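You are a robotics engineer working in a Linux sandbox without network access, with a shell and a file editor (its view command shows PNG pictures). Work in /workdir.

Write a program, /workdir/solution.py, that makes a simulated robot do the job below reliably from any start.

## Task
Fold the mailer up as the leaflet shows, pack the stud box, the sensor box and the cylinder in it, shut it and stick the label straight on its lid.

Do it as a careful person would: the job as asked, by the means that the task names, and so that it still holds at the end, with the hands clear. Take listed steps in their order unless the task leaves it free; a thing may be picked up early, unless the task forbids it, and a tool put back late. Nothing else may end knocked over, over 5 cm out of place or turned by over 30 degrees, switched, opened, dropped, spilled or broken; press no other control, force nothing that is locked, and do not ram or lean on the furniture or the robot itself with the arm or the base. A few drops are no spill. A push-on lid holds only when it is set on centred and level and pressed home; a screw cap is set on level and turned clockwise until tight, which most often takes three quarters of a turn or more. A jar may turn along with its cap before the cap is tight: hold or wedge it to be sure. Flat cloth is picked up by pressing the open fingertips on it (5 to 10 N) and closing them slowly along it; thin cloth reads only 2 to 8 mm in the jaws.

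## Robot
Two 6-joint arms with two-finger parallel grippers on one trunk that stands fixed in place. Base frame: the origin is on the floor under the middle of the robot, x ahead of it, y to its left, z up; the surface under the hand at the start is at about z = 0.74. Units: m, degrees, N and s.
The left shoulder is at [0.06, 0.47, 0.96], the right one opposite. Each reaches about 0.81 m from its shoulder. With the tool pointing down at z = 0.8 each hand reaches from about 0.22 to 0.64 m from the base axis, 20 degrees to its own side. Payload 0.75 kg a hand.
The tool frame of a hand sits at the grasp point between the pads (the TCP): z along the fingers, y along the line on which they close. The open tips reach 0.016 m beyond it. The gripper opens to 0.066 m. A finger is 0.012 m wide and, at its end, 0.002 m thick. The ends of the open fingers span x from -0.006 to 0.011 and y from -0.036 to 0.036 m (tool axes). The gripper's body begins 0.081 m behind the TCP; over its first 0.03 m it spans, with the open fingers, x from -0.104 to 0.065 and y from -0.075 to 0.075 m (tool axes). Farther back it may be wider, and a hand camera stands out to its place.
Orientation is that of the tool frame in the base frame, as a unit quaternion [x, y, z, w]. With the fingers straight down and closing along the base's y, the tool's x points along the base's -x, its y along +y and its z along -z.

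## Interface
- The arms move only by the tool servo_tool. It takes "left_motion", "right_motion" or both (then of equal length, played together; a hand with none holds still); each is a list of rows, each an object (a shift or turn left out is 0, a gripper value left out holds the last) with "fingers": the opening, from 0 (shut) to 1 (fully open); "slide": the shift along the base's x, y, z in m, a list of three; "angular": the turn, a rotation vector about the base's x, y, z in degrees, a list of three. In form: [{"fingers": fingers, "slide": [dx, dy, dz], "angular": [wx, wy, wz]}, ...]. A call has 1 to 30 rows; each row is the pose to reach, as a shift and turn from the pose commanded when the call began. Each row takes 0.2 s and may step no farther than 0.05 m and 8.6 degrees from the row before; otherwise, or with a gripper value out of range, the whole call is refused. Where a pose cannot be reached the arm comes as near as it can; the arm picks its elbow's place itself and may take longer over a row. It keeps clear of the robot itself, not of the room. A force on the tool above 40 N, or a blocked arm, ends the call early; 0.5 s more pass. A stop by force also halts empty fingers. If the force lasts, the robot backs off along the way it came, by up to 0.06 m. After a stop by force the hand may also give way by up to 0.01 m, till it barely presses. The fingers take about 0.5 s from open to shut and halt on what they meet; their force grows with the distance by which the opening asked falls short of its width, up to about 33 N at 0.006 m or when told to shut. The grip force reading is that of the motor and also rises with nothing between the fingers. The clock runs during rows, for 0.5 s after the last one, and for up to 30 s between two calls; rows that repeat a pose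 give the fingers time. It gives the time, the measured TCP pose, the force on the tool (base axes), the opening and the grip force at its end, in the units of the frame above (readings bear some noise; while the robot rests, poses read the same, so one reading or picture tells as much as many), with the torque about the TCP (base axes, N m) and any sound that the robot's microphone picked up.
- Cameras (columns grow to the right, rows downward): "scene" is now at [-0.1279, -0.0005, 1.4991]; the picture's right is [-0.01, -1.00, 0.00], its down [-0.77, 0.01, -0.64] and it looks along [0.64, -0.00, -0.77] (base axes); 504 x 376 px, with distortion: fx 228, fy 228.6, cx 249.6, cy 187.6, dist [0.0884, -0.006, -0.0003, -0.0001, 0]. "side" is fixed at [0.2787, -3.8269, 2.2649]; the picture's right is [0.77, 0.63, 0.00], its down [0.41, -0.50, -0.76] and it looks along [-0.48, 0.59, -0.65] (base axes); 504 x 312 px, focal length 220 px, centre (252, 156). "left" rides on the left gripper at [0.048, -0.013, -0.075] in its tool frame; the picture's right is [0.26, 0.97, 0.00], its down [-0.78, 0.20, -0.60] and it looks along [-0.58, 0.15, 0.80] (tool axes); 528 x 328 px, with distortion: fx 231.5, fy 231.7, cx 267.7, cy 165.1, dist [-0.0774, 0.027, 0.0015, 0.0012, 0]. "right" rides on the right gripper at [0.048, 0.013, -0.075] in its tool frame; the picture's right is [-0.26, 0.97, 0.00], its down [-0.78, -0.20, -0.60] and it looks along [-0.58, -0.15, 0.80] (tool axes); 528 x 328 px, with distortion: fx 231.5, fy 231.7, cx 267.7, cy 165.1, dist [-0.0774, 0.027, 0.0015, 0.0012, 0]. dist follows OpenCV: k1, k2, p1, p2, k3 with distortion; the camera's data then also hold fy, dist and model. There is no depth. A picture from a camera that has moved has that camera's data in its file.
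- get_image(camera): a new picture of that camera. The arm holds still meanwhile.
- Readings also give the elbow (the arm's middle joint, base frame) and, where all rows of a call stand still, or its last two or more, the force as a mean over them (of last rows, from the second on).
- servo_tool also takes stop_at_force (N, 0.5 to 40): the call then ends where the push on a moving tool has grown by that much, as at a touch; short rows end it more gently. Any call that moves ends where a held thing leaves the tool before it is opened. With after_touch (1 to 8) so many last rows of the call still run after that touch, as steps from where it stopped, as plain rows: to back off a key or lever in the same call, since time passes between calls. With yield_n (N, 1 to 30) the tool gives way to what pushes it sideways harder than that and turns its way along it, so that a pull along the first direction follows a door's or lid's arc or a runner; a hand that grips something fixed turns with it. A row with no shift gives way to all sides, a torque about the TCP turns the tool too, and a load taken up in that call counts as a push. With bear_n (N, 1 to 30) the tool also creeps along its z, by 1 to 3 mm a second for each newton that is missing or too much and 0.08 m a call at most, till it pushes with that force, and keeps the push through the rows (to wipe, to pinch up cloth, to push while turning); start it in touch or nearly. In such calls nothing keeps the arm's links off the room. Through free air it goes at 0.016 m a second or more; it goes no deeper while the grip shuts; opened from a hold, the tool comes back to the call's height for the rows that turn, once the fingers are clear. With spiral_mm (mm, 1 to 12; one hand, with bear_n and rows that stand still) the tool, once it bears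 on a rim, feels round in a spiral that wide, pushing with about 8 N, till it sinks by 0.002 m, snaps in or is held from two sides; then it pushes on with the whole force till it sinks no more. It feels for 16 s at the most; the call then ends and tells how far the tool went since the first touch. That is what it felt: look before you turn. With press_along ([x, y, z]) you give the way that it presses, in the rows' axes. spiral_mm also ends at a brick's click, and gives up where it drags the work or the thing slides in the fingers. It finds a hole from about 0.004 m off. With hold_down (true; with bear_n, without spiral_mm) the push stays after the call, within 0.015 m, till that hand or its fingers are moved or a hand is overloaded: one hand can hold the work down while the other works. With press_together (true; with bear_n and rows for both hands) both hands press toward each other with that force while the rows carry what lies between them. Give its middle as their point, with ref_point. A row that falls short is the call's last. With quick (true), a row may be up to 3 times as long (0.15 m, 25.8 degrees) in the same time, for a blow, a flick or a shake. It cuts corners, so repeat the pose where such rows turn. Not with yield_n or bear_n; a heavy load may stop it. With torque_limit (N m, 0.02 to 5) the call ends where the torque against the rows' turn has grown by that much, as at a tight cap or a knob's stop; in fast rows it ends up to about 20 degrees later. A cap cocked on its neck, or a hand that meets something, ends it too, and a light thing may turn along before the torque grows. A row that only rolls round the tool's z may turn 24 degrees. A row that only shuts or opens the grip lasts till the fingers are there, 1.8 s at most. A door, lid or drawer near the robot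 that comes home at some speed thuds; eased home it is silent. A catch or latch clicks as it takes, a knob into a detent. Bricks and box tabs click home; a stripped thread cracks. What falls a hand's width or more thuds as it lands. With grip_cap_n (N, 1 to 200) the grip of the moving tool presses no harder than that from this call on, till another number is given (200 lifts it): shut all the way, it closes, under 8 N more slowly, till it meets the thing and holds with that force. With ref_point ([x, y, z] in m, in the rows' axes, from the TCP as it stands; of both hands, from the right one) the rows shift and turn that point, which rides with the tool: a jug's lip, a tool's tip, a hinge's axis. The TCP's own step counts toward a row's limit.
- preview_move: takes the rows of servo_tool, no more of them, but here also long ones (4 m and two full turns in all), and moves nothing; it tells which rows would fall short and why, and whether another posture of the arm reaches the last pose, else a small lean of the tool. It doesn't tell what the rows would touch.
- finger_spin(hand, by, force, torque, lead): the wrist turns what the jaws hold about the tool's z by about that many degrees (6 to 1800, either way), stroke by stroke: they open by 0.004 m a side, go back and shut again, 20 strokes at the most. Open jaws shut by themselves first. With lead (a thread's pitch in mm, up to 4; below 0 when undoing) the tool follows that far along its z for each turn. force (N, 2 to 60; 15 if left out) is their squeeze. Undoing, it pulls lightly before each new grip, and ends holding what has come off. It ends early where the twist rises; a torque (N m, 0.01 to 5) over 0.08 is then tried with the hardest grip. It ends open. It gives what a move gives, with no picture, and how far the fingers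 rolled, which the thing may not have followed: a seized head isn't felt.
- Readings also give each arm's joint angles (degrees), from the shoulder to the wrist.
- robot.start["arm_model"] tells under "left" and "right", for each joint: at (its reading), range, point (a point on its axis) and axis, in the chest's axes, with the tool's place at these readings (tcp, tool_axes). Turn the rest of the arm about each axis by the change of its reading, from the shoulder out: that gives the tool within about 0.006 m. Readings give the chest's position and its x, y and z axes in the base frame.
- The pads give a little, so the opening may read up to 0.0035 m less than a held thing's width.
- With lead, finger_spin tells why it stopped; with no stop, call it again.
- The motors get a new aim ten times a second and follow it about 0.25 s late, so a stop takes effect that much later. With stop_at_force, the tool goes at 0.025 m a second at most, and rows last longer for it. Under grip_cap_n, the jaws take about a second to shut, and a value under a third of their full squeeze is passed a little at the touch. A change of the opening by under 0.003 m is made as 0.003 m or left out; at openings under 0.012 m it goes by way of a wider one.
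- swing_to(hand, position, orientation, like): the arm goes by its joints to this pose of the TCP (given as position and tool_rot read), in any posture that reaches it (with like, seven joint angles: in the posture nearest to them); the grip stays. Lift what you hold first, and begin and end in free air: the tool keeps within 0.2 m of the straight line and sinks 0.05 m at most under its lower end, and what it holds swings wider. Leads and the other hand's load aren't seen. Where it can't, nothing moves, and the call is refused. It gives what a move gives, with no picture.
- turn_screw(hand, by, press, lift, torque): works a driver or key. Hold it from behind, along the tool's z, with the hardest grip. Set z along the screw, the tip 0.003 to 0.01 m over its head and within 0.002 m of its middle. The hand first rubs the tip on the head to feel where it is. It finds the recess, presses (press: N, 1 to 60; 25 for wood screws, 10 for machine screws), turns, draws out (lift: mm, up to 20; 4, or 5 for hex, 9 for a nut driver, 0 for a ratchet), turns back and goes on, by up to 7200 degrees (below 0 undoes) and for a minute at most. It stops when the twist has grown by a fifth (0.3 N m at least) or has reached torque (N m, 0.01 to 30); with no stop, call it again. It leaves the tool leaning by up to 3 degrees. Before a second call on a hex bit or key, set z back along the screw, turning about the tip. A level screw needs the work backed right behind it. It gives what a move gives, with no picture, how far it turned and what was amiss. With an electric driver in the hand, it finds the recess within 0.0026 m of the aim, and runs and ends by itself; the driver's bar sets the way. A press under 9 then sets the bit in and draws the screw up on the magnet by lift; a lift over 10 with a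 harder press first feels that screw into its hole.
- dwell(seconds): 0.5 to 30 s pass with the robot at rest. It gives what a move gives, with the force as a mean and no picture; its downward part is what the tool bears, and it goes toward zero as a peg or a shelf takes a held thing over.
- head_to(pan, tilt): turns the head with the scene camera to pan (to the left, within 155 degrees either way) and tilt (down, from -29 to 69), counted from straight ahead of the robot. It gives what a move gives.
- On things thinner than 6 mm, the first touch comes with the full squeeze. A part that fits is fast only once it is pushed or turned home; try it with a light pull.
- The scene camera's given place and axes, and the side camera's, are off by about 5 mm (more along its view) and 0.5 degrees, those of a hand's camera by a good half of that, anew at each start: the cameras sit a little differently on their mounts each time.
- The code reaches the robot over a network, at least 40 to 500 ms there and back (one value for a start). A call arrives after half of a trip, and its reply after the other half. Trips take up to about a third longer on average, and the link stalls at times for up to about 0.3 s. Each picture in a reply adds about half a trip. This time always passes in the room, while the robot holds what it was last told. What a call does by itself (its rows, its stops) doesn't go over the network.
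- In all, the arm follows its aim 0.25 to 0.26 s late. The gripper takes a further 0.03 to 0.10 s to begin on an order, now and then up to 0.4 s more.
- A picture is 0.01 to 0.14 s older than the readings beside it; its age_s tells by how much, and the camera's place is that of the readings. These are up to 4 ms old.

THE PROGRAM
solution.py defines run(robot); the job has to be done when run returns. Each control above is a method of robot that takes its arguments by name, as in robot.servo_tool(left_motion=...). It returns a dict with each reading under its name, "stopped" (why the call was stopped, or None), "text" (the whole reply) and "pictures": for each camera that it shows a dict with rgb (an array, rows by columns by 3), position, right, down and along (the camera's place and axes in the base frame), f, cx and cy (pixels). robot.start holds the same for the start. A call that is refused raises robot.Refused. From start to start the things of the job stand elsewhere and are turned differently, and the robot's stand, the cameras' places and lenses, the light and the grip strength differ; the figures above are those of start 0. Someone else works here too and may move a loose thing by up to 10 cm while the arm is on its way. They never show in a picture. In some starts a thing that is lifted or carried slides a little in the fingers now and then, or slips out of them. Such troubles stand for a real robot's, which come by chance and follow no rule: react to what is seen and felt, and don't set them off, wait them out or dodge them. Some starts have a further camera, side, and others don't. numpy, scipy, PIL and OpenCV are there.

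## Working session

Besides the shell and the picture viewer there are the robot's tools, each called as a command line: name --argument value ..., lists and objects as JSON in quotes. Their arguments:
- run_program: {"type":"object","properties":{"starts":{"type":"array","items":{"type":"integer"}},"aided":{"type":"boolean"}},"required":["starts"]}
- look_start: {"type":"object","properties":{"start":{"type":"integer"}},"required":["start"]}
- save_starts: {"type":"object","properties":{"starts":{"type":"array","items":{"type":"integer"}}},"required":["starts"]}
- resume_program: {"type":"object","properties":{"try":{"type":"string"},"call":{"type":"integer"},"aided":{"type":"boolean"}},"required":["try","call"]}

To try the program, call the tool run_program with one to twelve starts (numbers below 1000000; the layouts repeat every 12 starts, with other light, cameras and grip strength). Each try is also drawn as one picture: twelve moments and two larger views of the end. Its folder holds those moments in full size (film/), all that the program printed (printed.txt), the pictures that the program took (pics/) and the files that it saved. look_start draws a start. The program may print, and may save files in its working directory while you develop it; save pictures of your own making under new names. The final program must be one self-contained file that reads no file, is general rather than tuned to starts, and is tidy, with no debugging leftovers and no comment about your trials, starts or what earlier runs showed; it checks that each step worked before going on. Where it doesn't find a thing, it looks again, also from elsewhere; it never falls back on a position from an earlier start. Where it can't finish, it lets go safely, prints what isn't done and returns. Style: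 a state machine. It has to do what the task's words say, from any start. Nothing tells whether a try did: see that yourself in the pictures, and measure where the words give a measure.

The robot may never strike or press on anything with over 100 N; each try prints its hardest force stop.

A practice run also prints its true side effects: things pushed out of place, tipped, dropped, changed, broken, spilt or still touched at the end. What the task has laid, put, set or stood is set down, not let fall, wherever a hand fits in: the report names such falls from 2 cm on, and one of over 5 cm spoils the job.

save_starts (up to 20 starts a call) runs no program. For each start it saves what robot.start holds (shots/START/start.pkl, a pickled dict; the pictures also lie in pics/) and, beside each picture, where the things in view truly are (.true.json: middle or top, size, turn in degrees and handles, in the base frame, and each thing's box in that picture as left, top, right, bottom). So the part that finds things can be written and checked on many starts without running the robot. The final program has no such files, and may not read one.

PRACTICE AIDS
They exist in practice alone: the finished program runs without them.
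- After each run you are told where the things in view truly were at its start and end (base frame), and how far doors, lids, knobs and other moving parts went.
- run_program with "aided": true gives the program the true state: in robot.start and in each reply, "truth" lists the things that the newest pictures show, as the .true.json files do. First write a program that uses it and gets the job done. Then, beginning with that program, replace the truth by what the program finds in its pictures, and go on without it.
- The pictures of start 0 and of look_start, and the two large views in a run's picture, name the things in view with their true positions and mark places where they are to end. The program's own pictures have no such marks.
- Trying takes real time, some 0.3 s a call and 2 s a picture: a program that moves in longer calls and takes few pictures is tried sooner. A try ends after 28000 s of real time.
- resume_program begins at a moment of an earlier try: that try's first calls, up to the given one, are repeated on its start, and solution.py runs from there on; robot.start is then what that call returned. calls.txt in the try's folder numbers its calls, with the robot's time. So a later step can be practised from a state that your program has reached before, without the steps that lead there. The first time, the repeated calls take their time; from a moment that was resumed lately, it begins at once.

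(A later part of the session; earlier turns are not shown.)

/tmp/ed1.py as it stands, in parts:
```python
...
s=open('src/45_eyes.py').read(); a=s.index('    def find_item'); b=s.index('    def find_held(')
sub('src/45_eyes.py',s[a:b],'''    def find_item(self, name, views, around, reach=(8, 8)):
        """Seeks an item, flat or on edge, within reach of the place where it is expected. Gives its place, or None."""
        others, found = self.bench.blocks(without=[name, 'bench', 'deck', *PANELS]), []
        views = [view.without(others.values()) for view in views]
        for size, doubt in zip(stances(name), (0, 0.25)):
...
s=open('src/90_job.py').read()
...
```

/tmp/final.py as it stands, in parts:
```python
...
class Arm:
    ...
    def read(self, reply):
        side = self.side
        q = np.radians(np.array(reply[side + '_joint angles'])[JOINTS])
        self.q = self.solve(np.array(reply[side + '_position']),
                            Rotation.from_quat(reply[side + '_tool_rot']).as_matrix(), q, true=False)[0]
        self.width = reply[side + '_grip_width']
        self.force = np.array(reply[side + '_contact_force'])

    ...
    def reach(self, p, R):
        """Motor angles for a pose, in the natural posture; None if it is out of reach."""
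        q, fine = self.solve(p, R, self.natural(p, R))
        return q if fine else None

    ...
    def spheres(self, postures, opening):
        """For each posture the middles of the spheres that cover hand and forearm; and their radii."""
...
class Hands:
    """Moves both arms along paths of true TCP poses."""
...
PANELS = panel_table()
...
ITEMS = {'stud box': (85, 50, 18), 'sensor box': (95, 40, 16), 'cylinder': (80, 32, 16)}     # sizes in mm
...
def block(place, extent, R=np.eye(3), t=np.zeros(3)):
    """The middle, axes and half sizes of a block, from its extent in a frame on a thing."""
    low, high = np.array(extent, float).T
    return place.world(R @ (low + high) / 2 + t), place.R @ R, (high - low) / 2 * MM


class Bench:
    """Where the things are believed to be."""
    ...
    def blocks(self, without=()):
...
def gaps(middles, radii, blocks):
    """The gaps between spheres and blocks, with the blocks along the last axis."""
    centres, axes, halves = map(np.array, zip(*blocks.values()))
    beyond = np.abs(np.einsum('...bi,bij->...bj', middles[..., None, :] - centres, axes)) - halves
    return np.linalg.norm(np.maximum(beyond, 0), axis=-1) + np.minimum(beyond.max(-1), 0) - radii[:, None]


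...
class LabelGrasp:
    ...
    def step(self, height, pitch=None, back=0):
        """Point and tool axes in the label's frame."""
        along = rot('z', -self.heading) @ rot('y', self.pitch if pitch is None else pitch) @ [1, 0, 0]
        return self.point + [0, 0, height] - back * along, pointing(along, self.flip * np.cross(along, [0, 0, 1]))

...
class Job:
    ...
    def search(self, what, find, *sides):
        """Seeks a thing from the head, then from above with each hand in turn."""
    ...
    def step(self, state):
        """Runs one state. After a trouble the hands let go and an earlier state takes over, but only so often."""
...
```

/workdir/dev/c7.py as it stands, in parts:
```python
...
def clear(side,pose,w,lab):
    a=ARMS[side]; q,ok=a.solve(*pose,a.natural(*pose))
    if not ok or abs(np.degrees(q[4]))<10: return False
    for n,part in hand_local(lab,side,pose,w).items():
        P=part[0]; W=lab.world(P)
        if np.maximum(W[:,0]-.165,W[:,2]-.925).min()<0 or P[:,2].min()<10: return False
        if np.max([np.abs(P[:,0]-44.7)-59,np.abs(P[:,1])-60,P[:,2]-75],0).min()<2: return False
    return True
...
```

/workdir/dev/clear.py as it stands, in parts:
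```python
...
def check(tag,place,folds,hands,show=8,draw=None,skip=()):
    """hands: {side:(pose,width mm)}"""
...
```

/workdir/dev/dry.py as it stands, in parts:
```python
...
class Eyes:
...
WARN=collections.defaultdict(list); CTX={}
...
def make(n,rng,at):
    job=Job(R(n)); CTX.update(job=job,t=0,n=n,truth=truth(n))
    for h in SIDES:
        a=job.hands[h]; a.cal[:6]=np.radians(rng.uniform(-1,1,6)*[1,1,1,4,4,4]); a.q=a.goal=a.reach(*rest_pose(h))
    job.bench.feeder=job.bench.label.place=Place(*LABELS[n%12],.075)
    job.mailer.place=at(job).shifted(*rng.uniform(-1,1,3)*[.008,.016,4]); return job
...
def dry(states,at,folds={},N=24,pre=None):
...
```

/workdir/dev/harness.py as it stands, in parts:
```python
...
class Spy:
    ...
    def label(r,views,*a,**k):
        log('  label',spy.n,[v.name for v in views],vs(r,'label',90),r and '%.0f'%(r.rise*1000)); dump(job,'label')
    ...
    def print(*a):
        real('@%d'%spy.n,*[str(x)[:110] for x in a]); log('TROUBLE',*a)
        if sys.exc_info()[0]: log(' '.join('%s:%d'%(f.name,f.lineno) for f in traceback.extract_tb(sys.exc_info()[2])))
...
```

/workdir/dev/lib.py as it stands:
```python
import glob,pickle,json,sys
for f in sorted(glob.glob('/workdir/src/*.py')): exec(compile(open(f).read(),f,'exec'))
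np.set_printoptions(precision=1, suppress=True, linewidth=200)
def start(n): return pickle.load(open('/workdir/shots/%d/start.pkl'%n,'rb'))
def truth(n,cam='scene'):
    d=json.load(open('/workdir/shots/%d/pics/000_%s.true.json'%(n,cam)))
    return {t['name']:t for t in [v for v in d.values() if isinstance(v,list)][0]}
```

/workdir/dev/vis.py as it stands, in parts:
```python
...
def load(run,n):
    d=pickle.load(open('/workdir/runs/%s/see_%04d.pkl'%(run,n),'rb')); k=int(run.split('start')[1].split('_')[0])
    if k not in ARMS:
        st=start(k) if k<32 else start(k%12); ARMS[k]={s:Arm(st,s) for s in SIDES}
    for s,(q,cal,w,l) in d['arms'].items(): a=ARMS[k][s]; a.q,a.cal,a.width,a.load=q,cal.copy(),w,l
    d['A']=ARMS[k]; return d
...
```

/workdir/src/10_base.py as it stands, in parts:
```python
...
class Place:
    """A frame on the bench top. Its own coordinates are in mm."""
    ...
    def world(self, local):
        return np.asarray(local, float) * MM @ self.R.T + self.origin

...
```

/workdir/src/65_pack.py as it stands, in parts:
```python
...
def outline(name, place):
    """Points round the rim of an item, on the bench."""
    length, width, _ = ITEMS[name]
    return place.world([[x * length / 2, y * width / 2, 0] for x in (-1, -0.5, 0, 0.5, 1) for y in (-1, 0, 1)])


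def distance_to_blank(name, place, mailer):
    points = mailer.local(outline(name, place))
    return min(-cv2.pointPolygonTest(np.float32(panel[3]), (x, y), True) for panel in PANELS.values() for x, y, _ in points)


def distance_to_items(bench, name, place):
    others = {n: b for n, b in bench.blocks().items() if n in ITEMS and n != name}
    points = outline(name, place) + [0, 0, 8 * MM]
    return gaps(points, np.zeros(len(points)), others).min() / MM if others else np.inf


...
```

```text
truly, at the end (base frame, m): mailer middle [0.381, 0.085, 0.741], turned -94.0 degrees; mailer inside top [0.385, 0.084, 0.743], turned -94.0 degrees; label middle [0.376, 0.064, 0.804], turned -95.0 degrees; mailer left wall top middle [0.387, 0.18, 0.805], turned to 84.9 degrees (shut 90.0, open 0.0); mailer left outer wall middle [0.387, 0.183, 0.773], turned to 89.6 degrees (shut 90.0, open 0.0); mailer left inner wall middle [0.387, 0.176, 0.774], turned to 94.4 degrees (shut 90.0, open 0.0); orange sensor plug middle [0.531, -0.573, 0.765], turned -90.0 degrees; label feeder middle [0.565, -0.273, 0.777], turned -54.0 degrees; mailer front wall middle [0.324, 0.089, 0.773], turned to 89.4 degrees (shut 90.0, open 0.0); mailer lid middle [0.381, 0.085, 0.802], turned to 91.5 degrees (shut 90.0, open 0.0); mailer back wall middle [0.437, 0.081, 0.773], turned to 90.9 degrees (shut 90.0, open 0.0)
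truly, parts that move: mailer left inner wall turns from 90 (shut) to 0 (open) degrees: 0 at the start, 0 to 110.3 on the way, 94.4 at the end; mailer right outer wall turns from 90 (shut) to 0 (open) degrees: -0 at the start, -0.1 to 90.4 on the way, 89.6 at the end; mailer right wall top turns from 90 (shut) to 0 (open) degrees: 0 at the start, -3.7 to 99 on the way, 90 at the end; mailer left wall top turns from 90 (shut) to 0 (open) degrees: 0 at the start, -4.8 to 96.4 on the way, 84.9 at the end; mailer right inner wall turns from 90 (shut) to 0 (open) degrees: 0 at the start, -0.1 to 109.8 on the way, 89.4 at the end; mailer left front ear turns from 90 (shut) to 0 (open) degrees: -0 at the start, -40.4 to 152.5 on the way, 89.5 at the end; mailer right back ear turns from 90 (shut) to 0 (open) degrees: 0 at the start, -22.3 to 140.8 on the way, 89.5 at the end; mailer right front ear turns from 90 (shut) to 0 (open) degrees: -0 at the start, -40.4 to 149.3 on the way, 89.5 at the end

start 175: the program ran to its end; ended at 1178 s after 678 calls; force stops 0; side effects: none; picture: runs/101_start175/film.png
truly, at the start (base frame, m): mailer middle [0.318, 0.062, 0.741], turned -108.0 degrees; stud box middle [0.356, 0.418, 0.749], turned 167.0 degrees; mailer inside top [0.322, 0.06, 0.743], turned -108.0 degrees; sensor box middle [0.47, 0.433, 0.748], turned -75.0 degrees; cylinder middle [0.462, 0.315, 0.748], turned 156.0 degrees; label middle [0.329, -0.281, 0.815], turned -82.0 degrees; mailer right outer wall middle [0.279, -0.062, 0.741], turned to -0.0 degrees (shut 90.0, open 0.0); mailer right wall top middle [0.268, -0.096, 0.741], turned to 0.0 degrees (shut 90.0, open 0.0); mailer right front ear middle [0.199, -0.027, 0.741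], turned to -0.0 degrees (shut 90.0, open 0.0); mailer right back ear middle [0.364, -0.079, 0.741], turned to 0.0 degrees (shut 90.0, open 0.0); mailer front wall middle [0.234, 0.088, 0.741], turned to 0.0 degrees (shut 90.0, open 0.0); mailer back wall middle [0.402, 0.035, 0.741], turned to -0.0 degrees (shut 90.0, open 0.0); mailer right inner wall middle [0.258, -0.128, 0.741], turned to 0.0 degrees (shut 90.0, open 0.0); mailer right lid wing middle [0.451, -0.096, 0.741], turned to 0.0 degrees (shut 90.0, open 0.0); mailer lid middle [0.484, 0.009, 0.741], turned to -0.0 degrees (shut 90.0, open 0.0); mailer left outer wall middle [0.357, 0.185, 0.741], turned to -0.0 degrees (shut 90.0, open 0.0)
truly, at the end (base frame, m): label middle [0.337, 0.057, 0.804], turned -95.0 degrees; label feeder middle [0.374, -0.275, 0.777], turned -82.0 degrees; mailer left wall top middle [0.345, 0.171, 0.805], turned to 84.5 degrees (shut 90.0, open 0.0); orange sensor plug middle [0.532, -0.523, 0.765], turned -90.0 degrees; mailer left outer wall middle [0.345, 0.174, 0.773], turned to 89.6 degrees (shut 90.0, open 0.0); mailer left inner wall middle [0.345, 0.167, 0.774], turned to 94.8 degrees (shut 90.0, open 0.0); orange sensor plug middle [0.532, -0.577, 0.765], turned -90.0 degrees; mailer lid middle [0.34, 0.076, 0.802], turned to 91.5 degrees (shut 90.0, open 0.0); mailer front wall middle [0.282, 0.08, 0.773], turned to 89.4 degrees (shut 90.0, open 0.0); yellow sensor lead middle [0.617, -0.55, 0.754]; mailer back wall middle [0.395, 0.072, 0.773], turned to 90.9 degrees (shut 90.0, open 0.0); orange sensor plug middle [0.532, -0.723, 0.765], turned -90.0 degrees
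truly, parts that move: mailer right outer wall turns from 90 (shut) to 0 (open) degrees: -0 at the start, -0 to 90.4 on the way, 89.6 at the end; mailer right wall top turns from 90 (shut) to 0 (open) degrees: 0 at the start, -0.7 to 99.2 on the way, 89.9 at the end; mailer right front ear turns from 90 (shut) to 0 (open) degrees: -0 at the start, -33.3 to 150.8 on the way, 89.5 at the end; mailer right back ear turns from 90 (shut) to 0 (open) degrees: 0 at the start, -24.9 to 138.4 on the way, 89.5 at the end; mailer front wall turns from 90 (shut) to 0 (open) degrees: 0 at the start, 0 to 149.8 on the way, 89.4 at the end; mailer back wall turns from 90 (shut) to 0 (open) degrees: -0 at the start, -0 to 131.9 on the way, 90.9 at the end; mailer right inner wall turns from 90 (shut) to 0 (open) degrees: 0 at the start, -0.3 to 110.6 on the way, 89.5 at the end; mailer right lid wing turns from 90 (shut) to 0 (open) degrees: 0 at the start, -5.2 to 172 on the way, 95.2 at the end

start 176: the program ran to its end; ended at 1320 s after 655 calls; force stops 0; side effects: none; picture: runs/101_start176/film.png
truly, at the start (base frame, m): mailer middle [0.322, 0.077, 0.741], turned -45.0 degrees; stud box middle [0.285, 0.408, 0.749], turned -96.0 degrees; mailer inside top [0.324, 0.08, 0.743], turned -45.0 degrees; sensor box middle [0.374, 0.44, 0.748], turned 115.0 degrees; cylinder middle [0.496, 0.471, 0.748], turned -9.0 degrees; label middle [0.491, -0.302, 0.815], turned -74.0 degrees; mailer front wall middle [0.26, 0.014, 0.741], turned to 0.0 degrees (shut 90.0, open 0.0); mailer right front ear middle [0.346, -0.069, 0.741], turned to -0.0 degrees (shut 90.0, open 0.0); mailer right outer wall middle [0.414, -0.015, 0.741], turned to -0.0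 degrees (shut 90.0, open 0.0); mailer back wall middle [0.383, 0.139, 0.741], turned to -0.0 degrees (shut 90.0, open 0.0); mailer right wall top middle [0.439, -0.039, 0.741], turned to 0.0 degrees (shut 90.0, open 0.0); mailer left outer wall middle [0.229, 0.168, 0.741], turned to -0.0 degrees (shut 90.0, open 0.0); mailer left lid wing middle [0.366, 0.279, 0.741], turned to 0.0 degrees (shut 90.0, open 0.0); mailer right back ear middle [0.468, 0.054, 0.741], turned to 0.0 degrees (shut 90.0, open 0.0); mailer right inner wall middle [0.463, -0.063, 0.741], turned to 0.0 degrees (shut 90.0, open 0.0); mailer left back ear middle [0.297, 0.223, 0.741], turned to 0.0 degrees (shut 90.0, open 0.0)
truly, at the end (base frame, m): mailer middle [0.341, 0.072, 0.741], turned -94.0 degrees; mailer inside top [0.345, 0.071, 0.743], turned -94.0 degrees; label middle [0.34, 0.055, 0.804], turned -96.0 degrees; mailer left wall top middle [0.348, 0.167, 0.804], turned to 90.6 degrees (shut 90.0, open 0.0); mailer left outer wall middle [0.348, 0.17, 0.773], turned to 89.6 degrees (shut 90.0, open 0.0); mailer left inner wall middle [0.347, 0.163, 0.773], turned to 88.8 degrees (shut 90.0, open 0.0); mailer left lid wing middle [0.348, 0.156, 0.779], turned to 95.4 degrees (shut 90.0, open 0.0); orange sensor plug middle [0.532, -0.573, 0.765], turned -90.0 degrees; label feeder middle [0.534, -0.29, 0.777], turned -74.0 degrees; orange sensor plug middle [0.532, -0.627, 0.765], turned -90.0 degrees; mailer lid middle [0.341, 0.072, 0.802], turned to 91.5 degrees (shut 90.0, open 0.0); mailer front wall middle [0.284, 0.076, 0.773], turned to 89.4 degrees (shut 90.0, open 0.0); mailer back wall middle [0.397, 0.068, 0.773], turned to 90.9 degrees (shut 90.0, open 0.0)
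truly, parts that move: mailer front wall turns from 90 (shut) to 0 (open) degrees: 0 at the start, 0 to 150.1 on the way, 89.4 at the end; mailer right front ear turns from 90 (shut) to 0 (open) degrees: -0 at the start, -34.7 to 149.9 on the way, 89.5 at the end; mailer right outer wall turns from 90 (shut) to 0 (open) degrees: -0 at the start, -0 to 90.4 on the way, 89.6 at the end; mailer back wall turns from 90 (shut) to 0 (open) degrees: -0 at the start, -0 to 130.5 on the way, 90.9 at the end; mailer right wall top turns from 90 (shut) to 0 (open) degrees: 0 at the start, 0 to 99.6 on the way, 90.4 at the end; mailer left outer wall turns from 90 (shut) to 0 (open) degrees: -0 at the start, -0 to 92.5 on the way, 89.6 at the end; mailer left lid wing turns from 90 (shut) to 0 (open) degrees: 0 at the start, -15.5 to 172 on the way, 95.4 at the end; mailer right back ear turns from 90 (shut) to 0 (open) degrees: 0 at the start, -25.4 to 140.2 on the way, 89.5 at the end

start 177: the program ran to its end; ended at 1331 s after 696 calls; force stops 0; side effects: none; picture: runs/101_start177/film.png
truly, at the start (base frame, m): mailer middle [0.34, 0.113, 0.741], turned -105.0 degrees; stud box middle [0.487, 0.424, 0.749], turned -35.0 degrees; mailer inside top [0.343, 0.112, 0.743], turned -105.0 degrees; sensor box middle [0.281, 0.397, 0.748], turned -134.0 degrees; cylinder middle [0.52, 0.246, 0.748], turned -135.0 degrees; label middle [0.311, -0.324, 0.815], turned -88.0 degrees; mailer left inner wall middle [0.392, 0.305, 0.741], turned to 0.0 degrees (shut 90.0, open 0.0); mailer left wall top middle [0.383, 0.272, 0.741], turned to 0.0 degrees (shut 90.0, open 0.0); mailer right wall top middle [0.296, -0.046, 0.741], turned to 0.0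 degrees (shut 90.0, open 0.0); mailer right outer wall middle [0.305, -0.012, 0.741], turned to -0.0 degrees (shut 90.0, open 0.0); mailer right inner wall middle [0.287, -0.079, 0.741], turned to 0.0 degrees (shut 90.0, open 0.0); mailer left front ear middle [0.287, 0.252, 0.741], turned to -0.0 degrees (shut 90.0, open 0.0); mailer right front ear middle [0.224, 0.02, 0.741], turned to -0.0 degrees (shut 90.0, open 0.0); mailer left outer wall middle [0.374, 0.239, 0.741], turned to -0.0 degrees (shut 90.0, open 0.0); mailer right back ear middle [0.392, -0.025, 0.741], turned to 0.0 degrees (shut 90.0, open 0.0); mailer front wall middle [0.255, 0.136, 0.741], turned to 0.0 degrees (shut 90.0, open 0.0)
truly, at the end (base frame, m): mailer middle [0.349, 0.084, 0.741], turned -91.0 degrees; mailer inside top [0.353, 0.084, 0.743], turned -91.0 degrees; label middle [0.347, 0.063, 0.804], turned -92.0 degrees; label feeder middle [0.356, -0.323, 0.777], turned -88.0 degrees; mailer left wall top middle [0.35, 0.179, 0.805], turned to 90.1 degrees (shut 90.0, open 0.0); mailer left outer wall middle [0.35, 0.183, 0.773], turned to 89.6 degrees (shut 90.0, open 0.0); mailer left inner wall middle [0.35, 0.175, 0.774], turned to 89.3 degrees (shut 90.0, open 0.0); mailer left lid wing middle [0.351, 0.169, 0.779], turned to 95.7 degrees (shut 90.0, open 0.0); orange sensor plug middle [0.532, -0.573, 0.765], turned -90.0 degrees; mailer lid middle [0.35, 0.084, 0.802], turned to 91.4 degrees (shut 90.0, open 0.0); mailer front wall middle [0.292, 0.085, 0.773], turned to 89.4 degrees (shut 90.0, open 0.0); mailer back wall middle [0.405, 0.083, 0.773], turned to 91.0 degrees (shut 90.0, open 0.0)
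truly, parts that move: mailer left inner wall turns from 90 (shut) to 0 (open) degrees: 0 at the start, -1.4 to 111.2 on the way, 89.3 at the end; mailer left wall top turns from 90 (shut) to 0 (open) degrees: 0 at the start, -1.3 to 99.3 on the way, 90.1 at the end; mailer right wall top turns from 90 (shut) to 0 (open) degrees: 0 at the start, 0 to 99.3 on the way, 90.7 at the end; mailer right outer wall turns from 90 (shut) to 0 (open) degrees: -0 at the start, -0 to 90.4 on the way, 89.6 at the end; mailer right inner wall turns from 90 (shut) to 0 (open) degrees: 0 at the start, -6.5 to 110.4 on the way, 88.7 at the end; mailer left front ear turns from 90 (shut) to 0 (open) degrees: -0 at the start, -40.5 to 149.7 on the way, 89.5 at the end; mailer right front ear turns from 90 (shut) to 0 (open) degrees: -0 at the start, -40.5 to 147.3 on the way, 89.5 at the end; mailer left outer wall turns from 90 (shut) to 0 (open) degrees: -0 at the start, -0 to 91.5 on the way, 89.6 at the end

start 178: the program ran to its end; ended at 1272 s after 652 calls; force stops 0; side effects: none; picture: runs/101_start178/film.png
truly, at the start (base frame, m): mailer middle [0.317, 0.01, 0.741], turned -98.0 degrees; stud box middle [0.335, 0.349, 0.749], turned -84.0 degrees; mailer inside top [0.321, 0.01, 0.743], turned -98.0 degrees; sensor box middle [0.548, 0.226, 0.748], turned 166.0 degrees; cylinder middle [0.428, 0.443, 0.748], turned 1.0 degrees; label middle [0.412, -0.266, 0.815], turned -126.0 degrees; mailer right outer wall middle [0.299, -0.118, 0.741], turned to -0.0 degrees (shut 90.0, open 0.0); mailer front wall middle [0.23, 0.023, 0.741], turned to 0.0 degrees (shut 90.0, open 0.0); mailer right front ear middle [0.214, -0.096, 0.741], turned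 to -0.0 degrees (shut 90.0, open 0.0); mailer right wall top middle [0.294, -0.153, 0.741], turned to 0.0 degrees (shut 90.0, open 0.0); mailer back wall middle [0.404, -0.002, 0.741], turned to -0.0 degrees (shut 90.0, open 0.0); mailer right back ear middle [0.386, -0.121, 0.741], turned to 0.0 degrees (shut 90.0, open 0.0); mailer right inner wall middle [0.289, -0.187, 0.741], turned to 0.0 degrees (shut 90.0, open 0.0); mailer left front ear middle [0.247, 0.141, 0.741], turned to -0.0 degrees (shut 90.0, open 0.0); mailer left outer wall middle [0.335, 0.139, 0.741], turned to -0.0 degrees (shut 90.0, open 0.0); mailer right lid wing middle [0.474, -0.123, 0.741], turned to 0.0 degrees (shut 90.0, open 0.0)
truly, at the end (base frame, m): mailer middle [0.356, 0.082, 0.741], turned -88.0 degrees; mailer inside top [0.36, 0.082, 0.743], turned -88.0 degrees; label middle [0.358, 0.057, 0.804], turned -89.0 degrees; label feeder middle [0.448, -0.292, 0.777], turned -125.0 degrees; mailer left wall top middle [0.354, 0.177, 0.804], turned to 92.4 degrees (shut 90.0, open 0.0); mailer left outer wall middle [0.353, 0.18, 0.773], turned to 89.6 degrees (shut 90.0, open 0.0); mailer left inner wall middle [0.354, 0.173, 0.773], turned to 87.0 degrees (shut 90.0, open 0.0); mailer left lid wing middle [0.355, 0.167, 0.779], turned to 95.7 degrees (shut 90.0, open 0.0); orange sensor plug middle [0.531, -0.573, 0.765], turned -90.0 degrees; mailer lid middle [0.357, 0.082, 0.802], turned to 91.5 degrees (shut 90.0, open 0.0); mailer front wall middle [0.299, 0.08, 0.773], turned to 89.4 degrees (shut 90.0, open 0.0); mailer back wall middle [0.412, 0.083, 0.773], turned to 90.9 degrees (shut 90.0, open 0.0)
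truly, parts that move: mailer right outer wall turns from 90 (shut) to 0 (open) degrees: -0 at the start, -0 to 90.4 on the way, 89.6 at the end; mailer front wall turns from 90 (shut) to 0 (open) degrees: 0 at the start, 0 to 151.2 on the way, 89.4 at the end; mailer right front ear turns from 90 (shut) to 0 (open) degrees: -0 at the start, -39 to 151.4 on the way, 89.5 at the end; mailer right wall top turns from 90 (shut) to 0 (open) degrees: 0 at the start, 0 to 99.2 on the way, 90.8 at the end; mailer back wall turns from 90 (shut) to 0 (open) degrees: -0 at the start, -0 to 132.9 on the way, 90.9 at the end; mailer right back ear turns from 90 (shut) to 0 (open) degrees: 0 at the start, -21.6 to 139.3 on the way, 89.5 at the end; mailer right inner wall turns from 90 (shut) to 0 (open) degrees: 0 at the start, -3.7 to 106.6 on the way, 88.5 at the end; mailer left front ear turns from 90 (shut) to 0 (open) degrees: -0 at the start, -39 to 148.8 on the way, 89.5 at the end

start 179: the program ran to its end; ended at 1389 s after 694 calls; force stops 0; side effects: none; picture: runs/101_start179/film.png
truly, at the start (base frame, m): mailer middle [0.307, 0.045, 0.741], turned -88.0 degrees; stud box middle [0.276, 0.355, 0.749], turned -68.0 degrees; mailer inside top [0.311, 0.045, 0.743], turned -88.0 degrees; sensor box middle [0.373, 0.356, 0.748], turned -68.0 degrees; cylinder middle [0.478, 0.301, 0.748], turned -88.0 degrees; label middle [0.282, -0.276, 0.815], turned -82.0 degrees; mailer left inner wall middle [0.302, 0.244, 0.741], turned to 0.0 degrees (shut 90.0, open 0.0); mailer right back ear middle [0.397, -0.073, 0.741], turned to 0.0 degrees (shut 90.0, open 0.0); mailer right outer wall middle [0.311, -0.085, 0.741], turned to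 -0.0 degrees (shut 90.0, open 0.0); mailer left wall top middle [0.303, 0.209, 0.741], turned to 0.0 degrees (shut 90.0, open 0.0); mailer right wall top middle [0.312, -0.12, 0.741], turned to 0.0 degrees (shut 90.0, open 0.0); mailer back wall middle [0.396, 0.047, 0.741], turned to -0.0 degrees (shut 90.0, open 0.0); mailer right inner wall middle [0.313, -0.154, 0.741], turned to 0.0 degrees (shut 90.0, open 0.0); mailer left outer wall middle [0.304, 0.175, 0.741], turned to -0.0 degrees (shut 90.0, open 0.0); mailer right front ear middle [0.224, -0.078, 0.741], turned to -0.0 degrees (shut 90.0, open 0.0); mailer right lid wing middle [0.485, -0.061, 0.741], turned to 0.0 degrees (shut 90.0, open 0.0)
truly, at the end (base frame, m): mailer inside top [0.355, 0.081, 0.743], turned -89.0 degrees; label middle [0.346, 0.059, 0.804], turned -89.0 degrees; label feeder middle [0.327, -0.27, 0.777], turned -82.0 degrees; mailer left wall top middle [0.349, 0.176, 0.804], turned to 90.5 degrees (shut 90.0, open 0.0); mailer left outer wall middle [0.349, 0.179, 0.773], turned to 89.6 degrees (shut 90.0, open 0.0); mailer left lid wing middle [0.35, 0.166, 0.779], turned to 95.7 degrees (shut 90.0, open 0.0); orange sensor plug middle [0.531, -0.573, 0.765], turned -90.0 degrees; mailer lid middle [0.352, 0.081, 0.802], turned to 91.5 degrees (shut 90.0, open 0.0); mailer front wall middle [0.294, 0.08, 0.773], turned to 89.4 degrees (shut 90.0, open 0.0); mailer back wall middle [0.407, 0.082, 0.773], turned to 90.9 degrees (shut 90.0, open 0.0)
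truly, parts that move: mailer left inner wall turns from 90 (shut) to 0 (open) degrees: 0 at the start, 0 to 110.5 on the way, 88.8 at the end; mailer right back ear turns from 90 (shut) to 0 (open) degrees: 0 at the start, -46.2 to 137.9 on the way, 89.5 at the end; mailer right outer wall turns from 90 (shut) to 0 (open) degrees: -0 at the start, -0 to 90.4 on the way, 89.6 at the end; mailer left wall top turns from 90 (shut) to 0 (open) degrees: 0 at the start, -3.2 to 98.9 on the way, 90.5 at the end; mailer right wall top turns from 90 (shut) to 0 (open) degrees: 0 at the start, -1.1 to 99.2 on the way, 89.7 at the end; mailer back wall turns from 90 (shut) to 0 (open) degrees: -0 at the start, -0 to 132.8 on the way, 90.9 at the end; mailer right inner wall turns from 90 (shut) to 0 (open) degrees: 0 at the start, 0 to 109.8 on the way, 89.7 at the end; mailer left outer wall turns from 90 (shut) to 0 (open) degrees: -0 at the start, -0 to 91 on the way, 89.6 at the end
```

View /workdir/runs/101_start172/film.png

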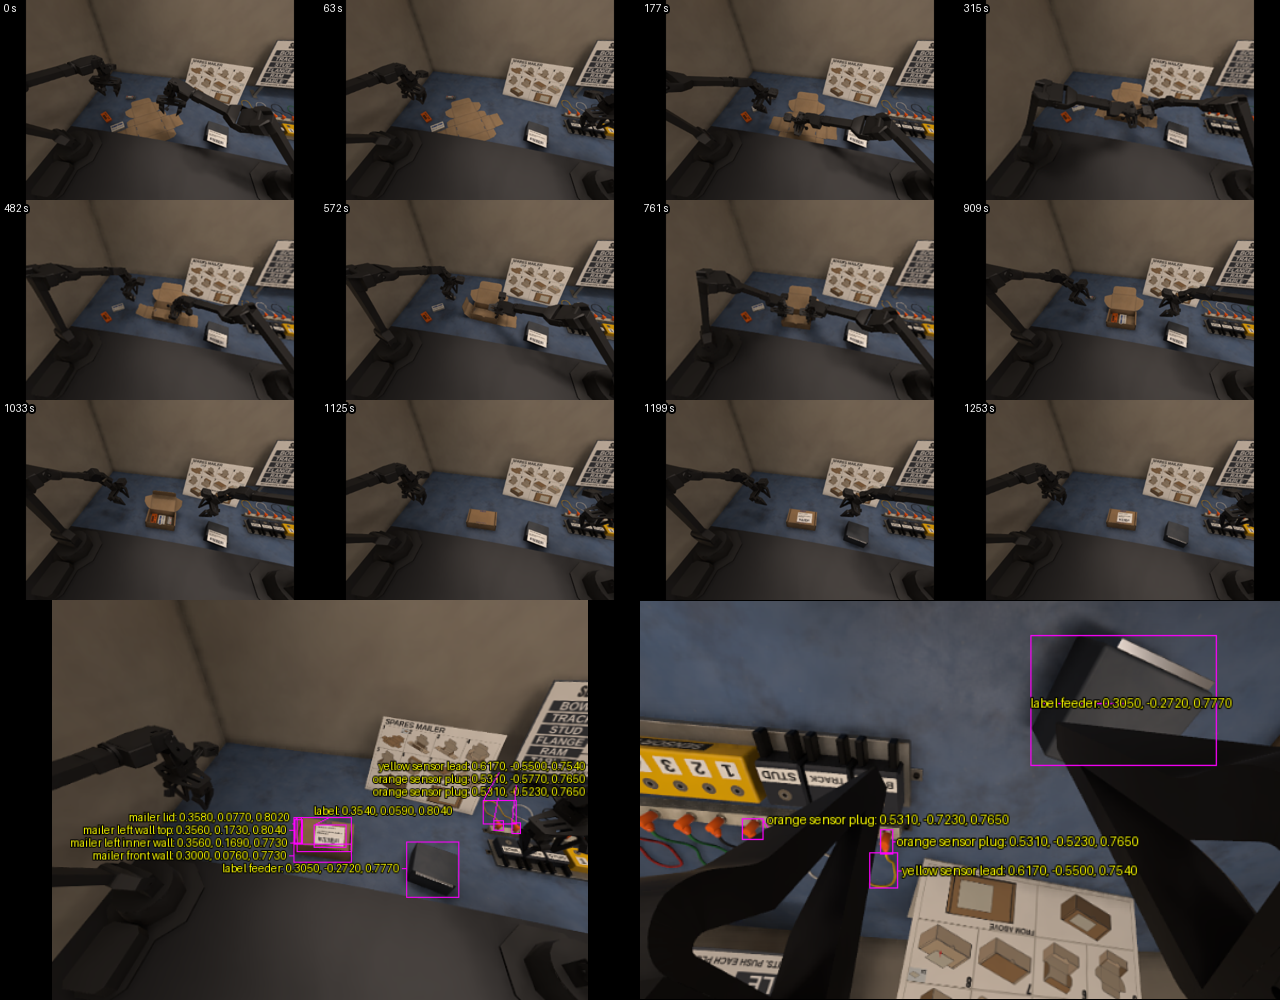

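```bash
cd /workdir
ls runs/101_start172 runs/101_start172/film; ls runs/101_start172/pics | wc -l; ls runs/101_start172/pics | tail -30 | tr '\n' ' '; for d in runs/101_*; do echo $d $(cat $d/printed.txt); done
```

```text
runs/101_start172:
calls.txt
film
film.png
pics
printed.txt
solution.py

runs/101_start172/film:
00_0s.png
01_63s.png
02_177s.png
03_315s.png
04_482s.png
05_572s.png
06_761s.png
07_909s.png
08_1033s.png
09_1125s.png
10_1199s.png
11_1253s.png
356
665_right.json 665_right.png 666_scene.json 666_scene.png 667_right.json 667_right.png 687_scene.json 687_scene.png 688_left.json 688_left.png 689_right.json 689_right.png 690_scene.json 690_scene.png 691_left.json 691_left.png 692_right.json 692_right.png 726_scene.json 726_scene.png 727_left.json 727_left.png 728_right.json 728_right.png 729_scene.json 729_scene.png 730_left.json 730_left.png 731_right.json 731_right.png runs/101_start168
runs/101_start169 pack: a move was cut short (out of reach)
runs/101_start170
runs/101_start171
runs/101_start172 pack: a move was cut short (stopped in row 3 (left hand): the held thing left the tool; the commanded pose is now the measured one)
runs/101_start173
runs/101_start174
runs/101_start175
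runs/101_start176
runs/101_start177
runs/101_start178
runs/101_start179
```

```bash
cd /workdir; cat > dev/check.py <<'EOF'
import sys,glob,json,re,numpy as np,cv2
def proj(j,p):
    R=np.array([j['right'],j['down'],j['along']]); X=R@(np.array(p)-j['position']); return int(j['cx']+j['f']*X[0]/X[2]),int(j['cy']+j['f']*X[1]/X[2])
def crop(f,w,h,s,at=(.355,.08,.78)):
    im=cv2.imread(f); j=json.load(open(f[:-4]+'.json')); u,v=proj(j,at)
    im=cv2.copyMakeBorder(im,400,400,400,400,0)[v+400-h//2:v+400+h//2,u+400-w//2:u+400+w//2]
    im=np.clip(im*(200/np.percentile(im,99)),0,255).astype(np.uint8)
    return cv2.resize(im,None,fx=s,fy=s,interpolation=cv2.INTER_CUBIC)
A,B=[],[]
for d in sorted(glob.glob('runs/%s_start*'%sys.argv[1])):
    P=sorted(glob.glob(d+'/pics/*.png'),key=lambda f:int(re.search(r'(\d+)_\w+\.png',f)[1])); K=[f.split('_')[-1][:-4] for f in P]
    def orange(f):
        im=crop(f,70,50,1).astype(float); return ((im[...,2]>2.2*im[...,1])&(im[...,2]>80)).sum()
    last=max(i for i,f in enumerate(P) if K[i]=='scene' and orange(f)>25)
    single=max(i for i in range(last) if K[i]=='left' and K[i-1]!='scene')
    a=cv2.resize(cv2.imread(P[single]),(320,200)); a=np.clip(a*(220/np.percentile(a,99)),0,255).astype(np.uint8)
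    t=np.hstack([a,cv2.resize(crop(P[last],100,80,3),(250,200))]); cv2.putText(t,d[-3:],(4,16),0,.6,(0,255,255),2); A.append(t)
    t=np.hstack([cv2.resize(crop(P[-3],96,72,3),(266,200)),cv2.resize(crop(P[-1],260,200,1),(260,200))]); cv2.putText(t,d[-3:],(4,16),0,.6,(0,255,255),2); B.append(t)
for T,n in((A,'packed'),(B,'finished')):
    T+=[T[0]*0]*(-len(T)%3); cv2.imwrite('pics/%s.png'%n,np.vstack([np.hstack(T[i:i+3]) for i in range(0,len(T),3)]))
EOF
python3 dev/check.py 101
```

```text
(no output)
```

View /workdir/pics/packed.png

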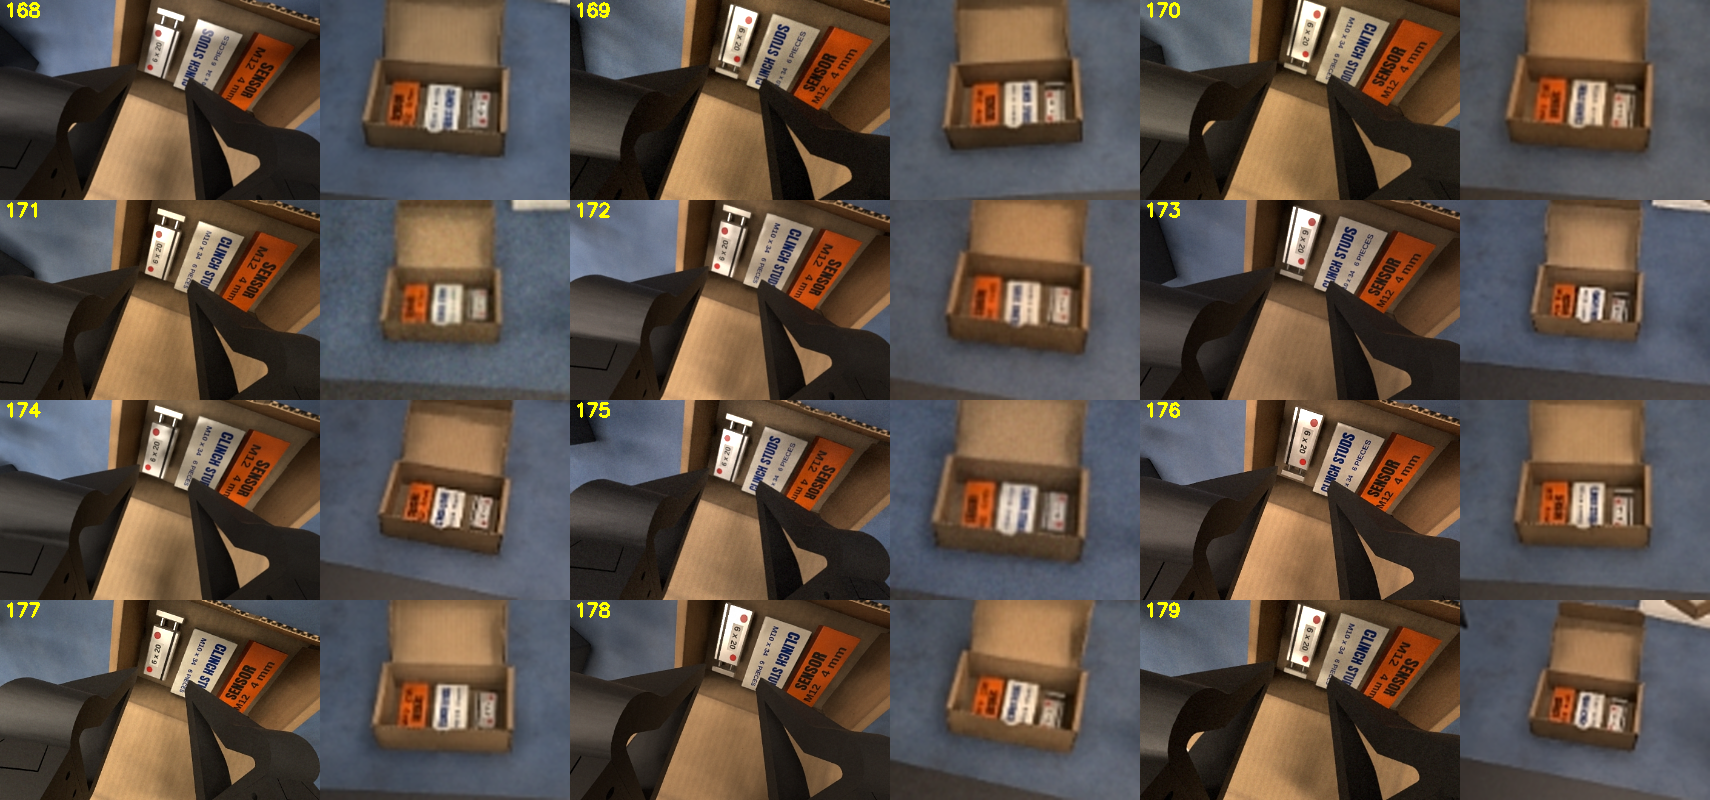

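View /workdir/pics/finished.png

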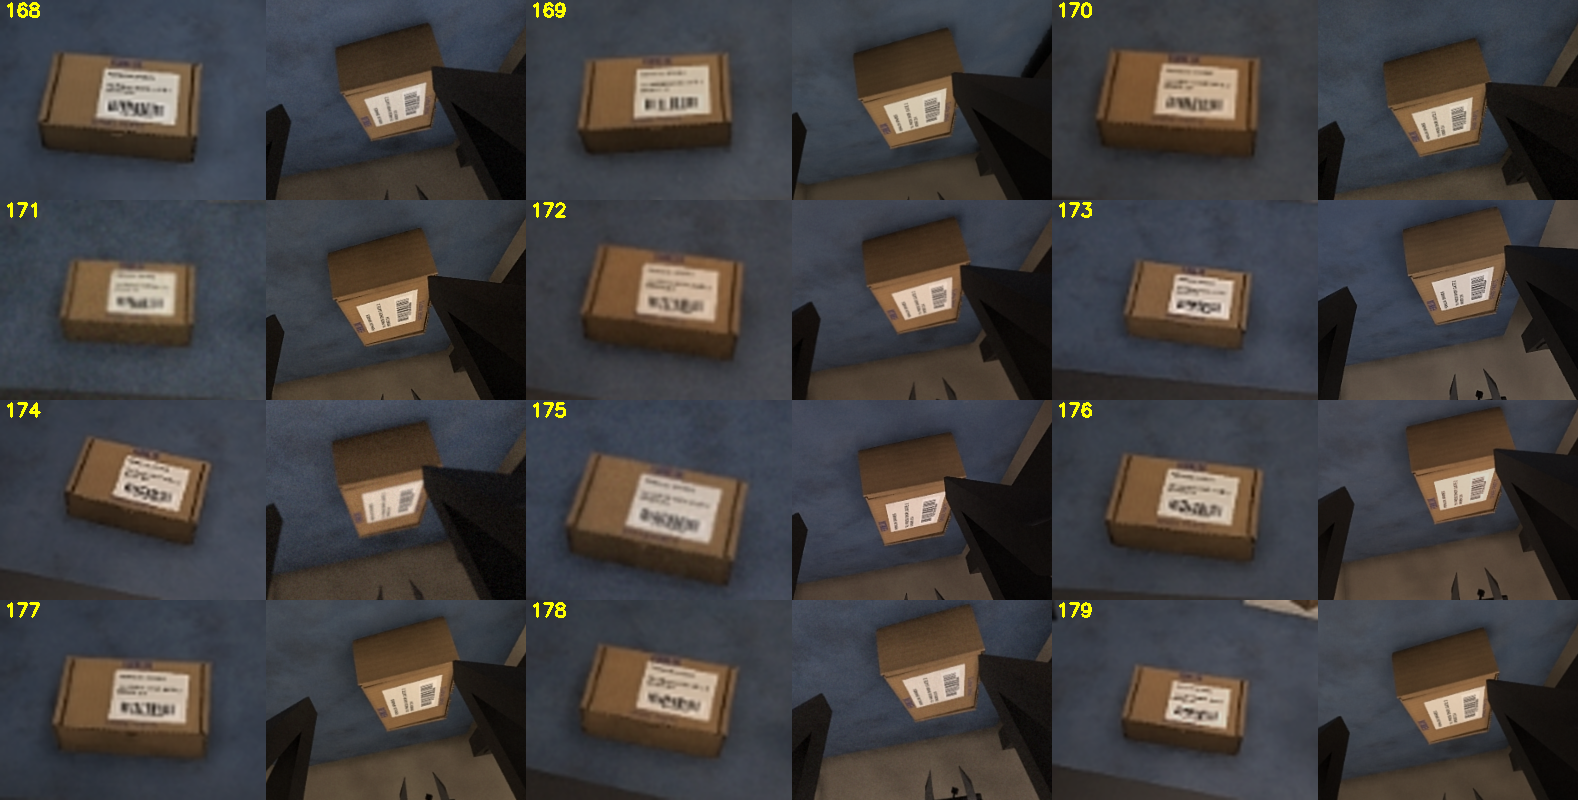

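```bash
cd /workdir
cat > dev/c34.py <<'EOF'
__name__='x'; exec(open('/workdir/dev/dry.py').read())
import io,contextlib
Hands.settle=lambda *a,**k:None
L={}
Eyes.find_blank=lambda s,v: L['mailer']
Eyes.find_label=lambda s,v,around=None,reach=0,*a: None if reach==8 else around or L['label']
Eyes.find_item=lambda s,n,v,around=None,reach=(8,8): (None if reach[1]==72 else around) if reach[0]<200 else L[n]
def fallows(self,side,qs):
    P=Place(0,0,0); return gaps(*self[side].spheres(np.array(qs)-self[side].cal[:6],.026),dict(a=block(P,((-300,150),(-900,900),(0,170))),c=block(P,((0,170),(390,550),(0,160))),b=block(P,((0,168),(-550,-390),(0,160))))).min()>0
Hands.allows=fallows
for seed in range(int(sys.argv[1]),int(sys.argv[2])):
    rng=np.random.default_rng(seed); b=Bench()
    while True:
        L['mailer']=b.mailer.place=Place(rng.uniform(.28,.38),rng.uniform(-.01,.16),rng.uniform(-45,45))
        L['label']=b.feeder=Place(rng.uniform(.25,.54),rng.uniform(-.34,-.24),rng.uniform(-40,40),.075)
        pts=b.mailer.place.world([[x,y,1] for p in PANELS.values() for x,y in p[3]])
        fc=b.feeder.world([[x,y,-70] for x in(-38,104) for y in(-60,60)])
        if pts[:,0].min()>.13 and pts[:,0].max()<.665 and fc[:,0].max()<.66 and gaps(pts,np.zeros(len(pts)),{'f':b.blocks()['feeder']}).min()>.015: break
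    for nm in ITEMS:
        while True:
            p=Place(rng.uniform(.21,.61),rng.uniform(.2,.5),rng.uniform(-90,90))
            if distance_to_blank(nm,p,b.mailer.place)>12 and distance_to_items(b,nm,p)>22 and outline(nm,p)[:,0].min()>.18: break
        L[nm]=b.items[nm].place=p
    job=make(seed%12,rng,lambda j:Place(0,0,0)); job.mailer.place=job.bench.feeder=job.bench.label.place=None; state='survey'; P=[]; WARN.clear()
    out=io.StringIO()
    with contextlib.redirect_stdout(out):
        try:
            while state!='done': P.append(state); state=job.step(state)
        except Exception as e: print('CRASH',traceback.format_exc()[-300:])
    W=['%s/%s/%s %.0f'%(*k,min(v)) for k,v in WARN.items() if min(v)<-2 and 'base' not in k[2]]
    T=collections.Counter(out.getvalue().strip().split('\n'))
    if out.getvalue() or W: print(seed,' '.join('%s(%.2f,%.2f,%.0f)'%(k[:3],v.x,v.y,v.angle) for k,v in L.items()),len(P),dict(T),W,flush=True)
    else: print(seed,'ok',end='; ',flush=True)
EOF
(OMP_NUM_THREADS=1 timeout 560 python3 dev/c34.py 0 45 > /tmp/r1.txt 2>&1 &  OMP_NUM_THREADS=1 timeout 560 python3 dev/c34.py 100 145 > /tmp/r2.txt 2>&1; wait); cat /tmp/r1.txt; echo; cat /tmp/r2.txt
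```

```text
0 ok; 1 ok; 2 ok; 3 ok; 4 ok; 5 ok; 6 mai(0.35,0.05,16) lab(0.29,-0.33,28) stu(0.55,0.33,23) sen(0.24,0.46,59) cyl(0.49,0.44,85) 25 {'': 1} ['release_item.back_off/left/wall -15']
7 ok; 8 mai(0.31,0.16,-16) lab(0.48,-0.25,-9) stu(0.23,0.49,40) sen(0.41,0.42,-34) cyl(0.50,0.30,-39) 26 {'': 1} ['wings.squeeze_wings/right/feeder -4']
9 mai(0.37,0.04,9) lab(0.48,-0.27,33) stu(0.55,0.48,-85) sen(0.38,0.35,-78) cyl(0.21,0.45,87) 25 {'': 1} ['wings.squeeze_wings/right/feeder -6']
10 ok; 11 ok; 12 mai(0.31,0.15,-28) lab(0.30,-0.31,-22) stu(0.59,0.48,68) sen(0.24,0.48,27) cyl(0.56,0.32,-51) 67 {'take label: there is no headway': 6, 'not done: the label is not stuck on': 1} []
13 ok; 14 ok; 15 ok; 16 mai(0.34,0.06,-37) lab(0.35,-0.28,-38) stu(0.56,0.46,-82) sen(0.27,0.41,83) cyl(0.38,0.40,15) 25 {'': 1} ['step.take_label/right/deck -5', 'take_label.grip/right/deck -5']
17 ok; 18 mai(0.32,0.11,-20) lab(0.27,-0.24,5) stu(0.47,0.37,-4) sen(0.57,0.47,81) cyl(0.58,0.24,-22) 26 {'': 1} ['crease_side.pinch_inner_wall/right/feeder -3']
19 ok; 20 mai(0.31,0.07,-34) lab(0.40,-0.30,-34) stu(0.25,0.50,35) sen(0.39,0.39,-41) cyl(0.53,0.44,-89) 25 {'': 1} ['step.take_label/right/deck -10']
21 ok; 22 mai(0.37,0.13,-40) lab(0.41,-0.28,-36) stu(0.36,0.47,-20) sen(0.49,0.46,41) cyl(0.59,0.41,40) 24 {'': 1} ['step.take_label/right/deck -6']
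23 mai(0.35,0.10,-33) lab(0.28,-0.27,28) stu(0.24,0.34,-36) sen(0.37,0.36,33) cyl(0.46,0.42,-87) 26 {'': 1} ['crease_side.pinch_inner_wall/right/feeder -3']
24 ok; 25 mai(0.30,-0.01,-26) lab(0.36,-0.34,-25) stu(0.61,0.44,-68) sen(0.30,0.43,75) cyl(0.43,0.38,52) 24 {'': 1} ['step.take_label/right/deck -8']
26 ok; 27 ok; 
100 mai(0.36,0.09,-19) lab(0.26,-0.24,8) stu(0.53,0.47,34) sen(0.29,0.49,-39) cyl(0.46,0.37,18) 25 {'': 1} ['crease_side.pinch_inner_wall/right/feeder -3']
101 ok; 102 ok; 103 mai(0.31,0.03,-29) lab(0.50,-0.25,-32) stu(0.33,0.40,36) sen(0.39,0.34,43) cyl(0.39,0.49,-34) 25 {'': 1} ['wings.squeeze_wings/right/feeder -3']
104 ok; 105 ok; 106 mai(0.33,0.11,-41) lab(0.33,-0.30,-33) stu(0.38,0.47,-65) sen(0.56,0.27,73) cyl(0.32,0.36,33) 68 {'take label: there is no headway': 6, 'not done: the label is not stuck on': 1} []
107 ok; 108 mai(0.37,0.10,-34) lab(0.35,-0.32,-34) stu(0.40,0.47,-11) sen(0.46,0.36,10) cyl(0.28,0.30,-50) 26 {'': 1} ['step.take_label/right/deck -4', 'take_label.grip/right/deck -4']
109 ok; 110 ok; 111 ok; 112 mai(0.29,0.13,27) lab(0.26,-0.33,-0) stu(0.60,0.44,87) sen(0.25,0.44,-59) cyl(0.50,0.43,2) 67 {'take label: there is no headway': 6, 'not done: the label is not stuck on': 1} []
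113 ok; 114 mai(0.35,0.01,-6) lab(0.45,-0.28,12) stu(0.38,0.35,71) sen(0.25,0.25,-88) cyl(0.61,0.45,-75) 26 {'': 1} ['wings.squeeze_wings/right/feeder -2']
115 ok; 116 ok; 117 ok; 118 ok; 119 ok; 
```

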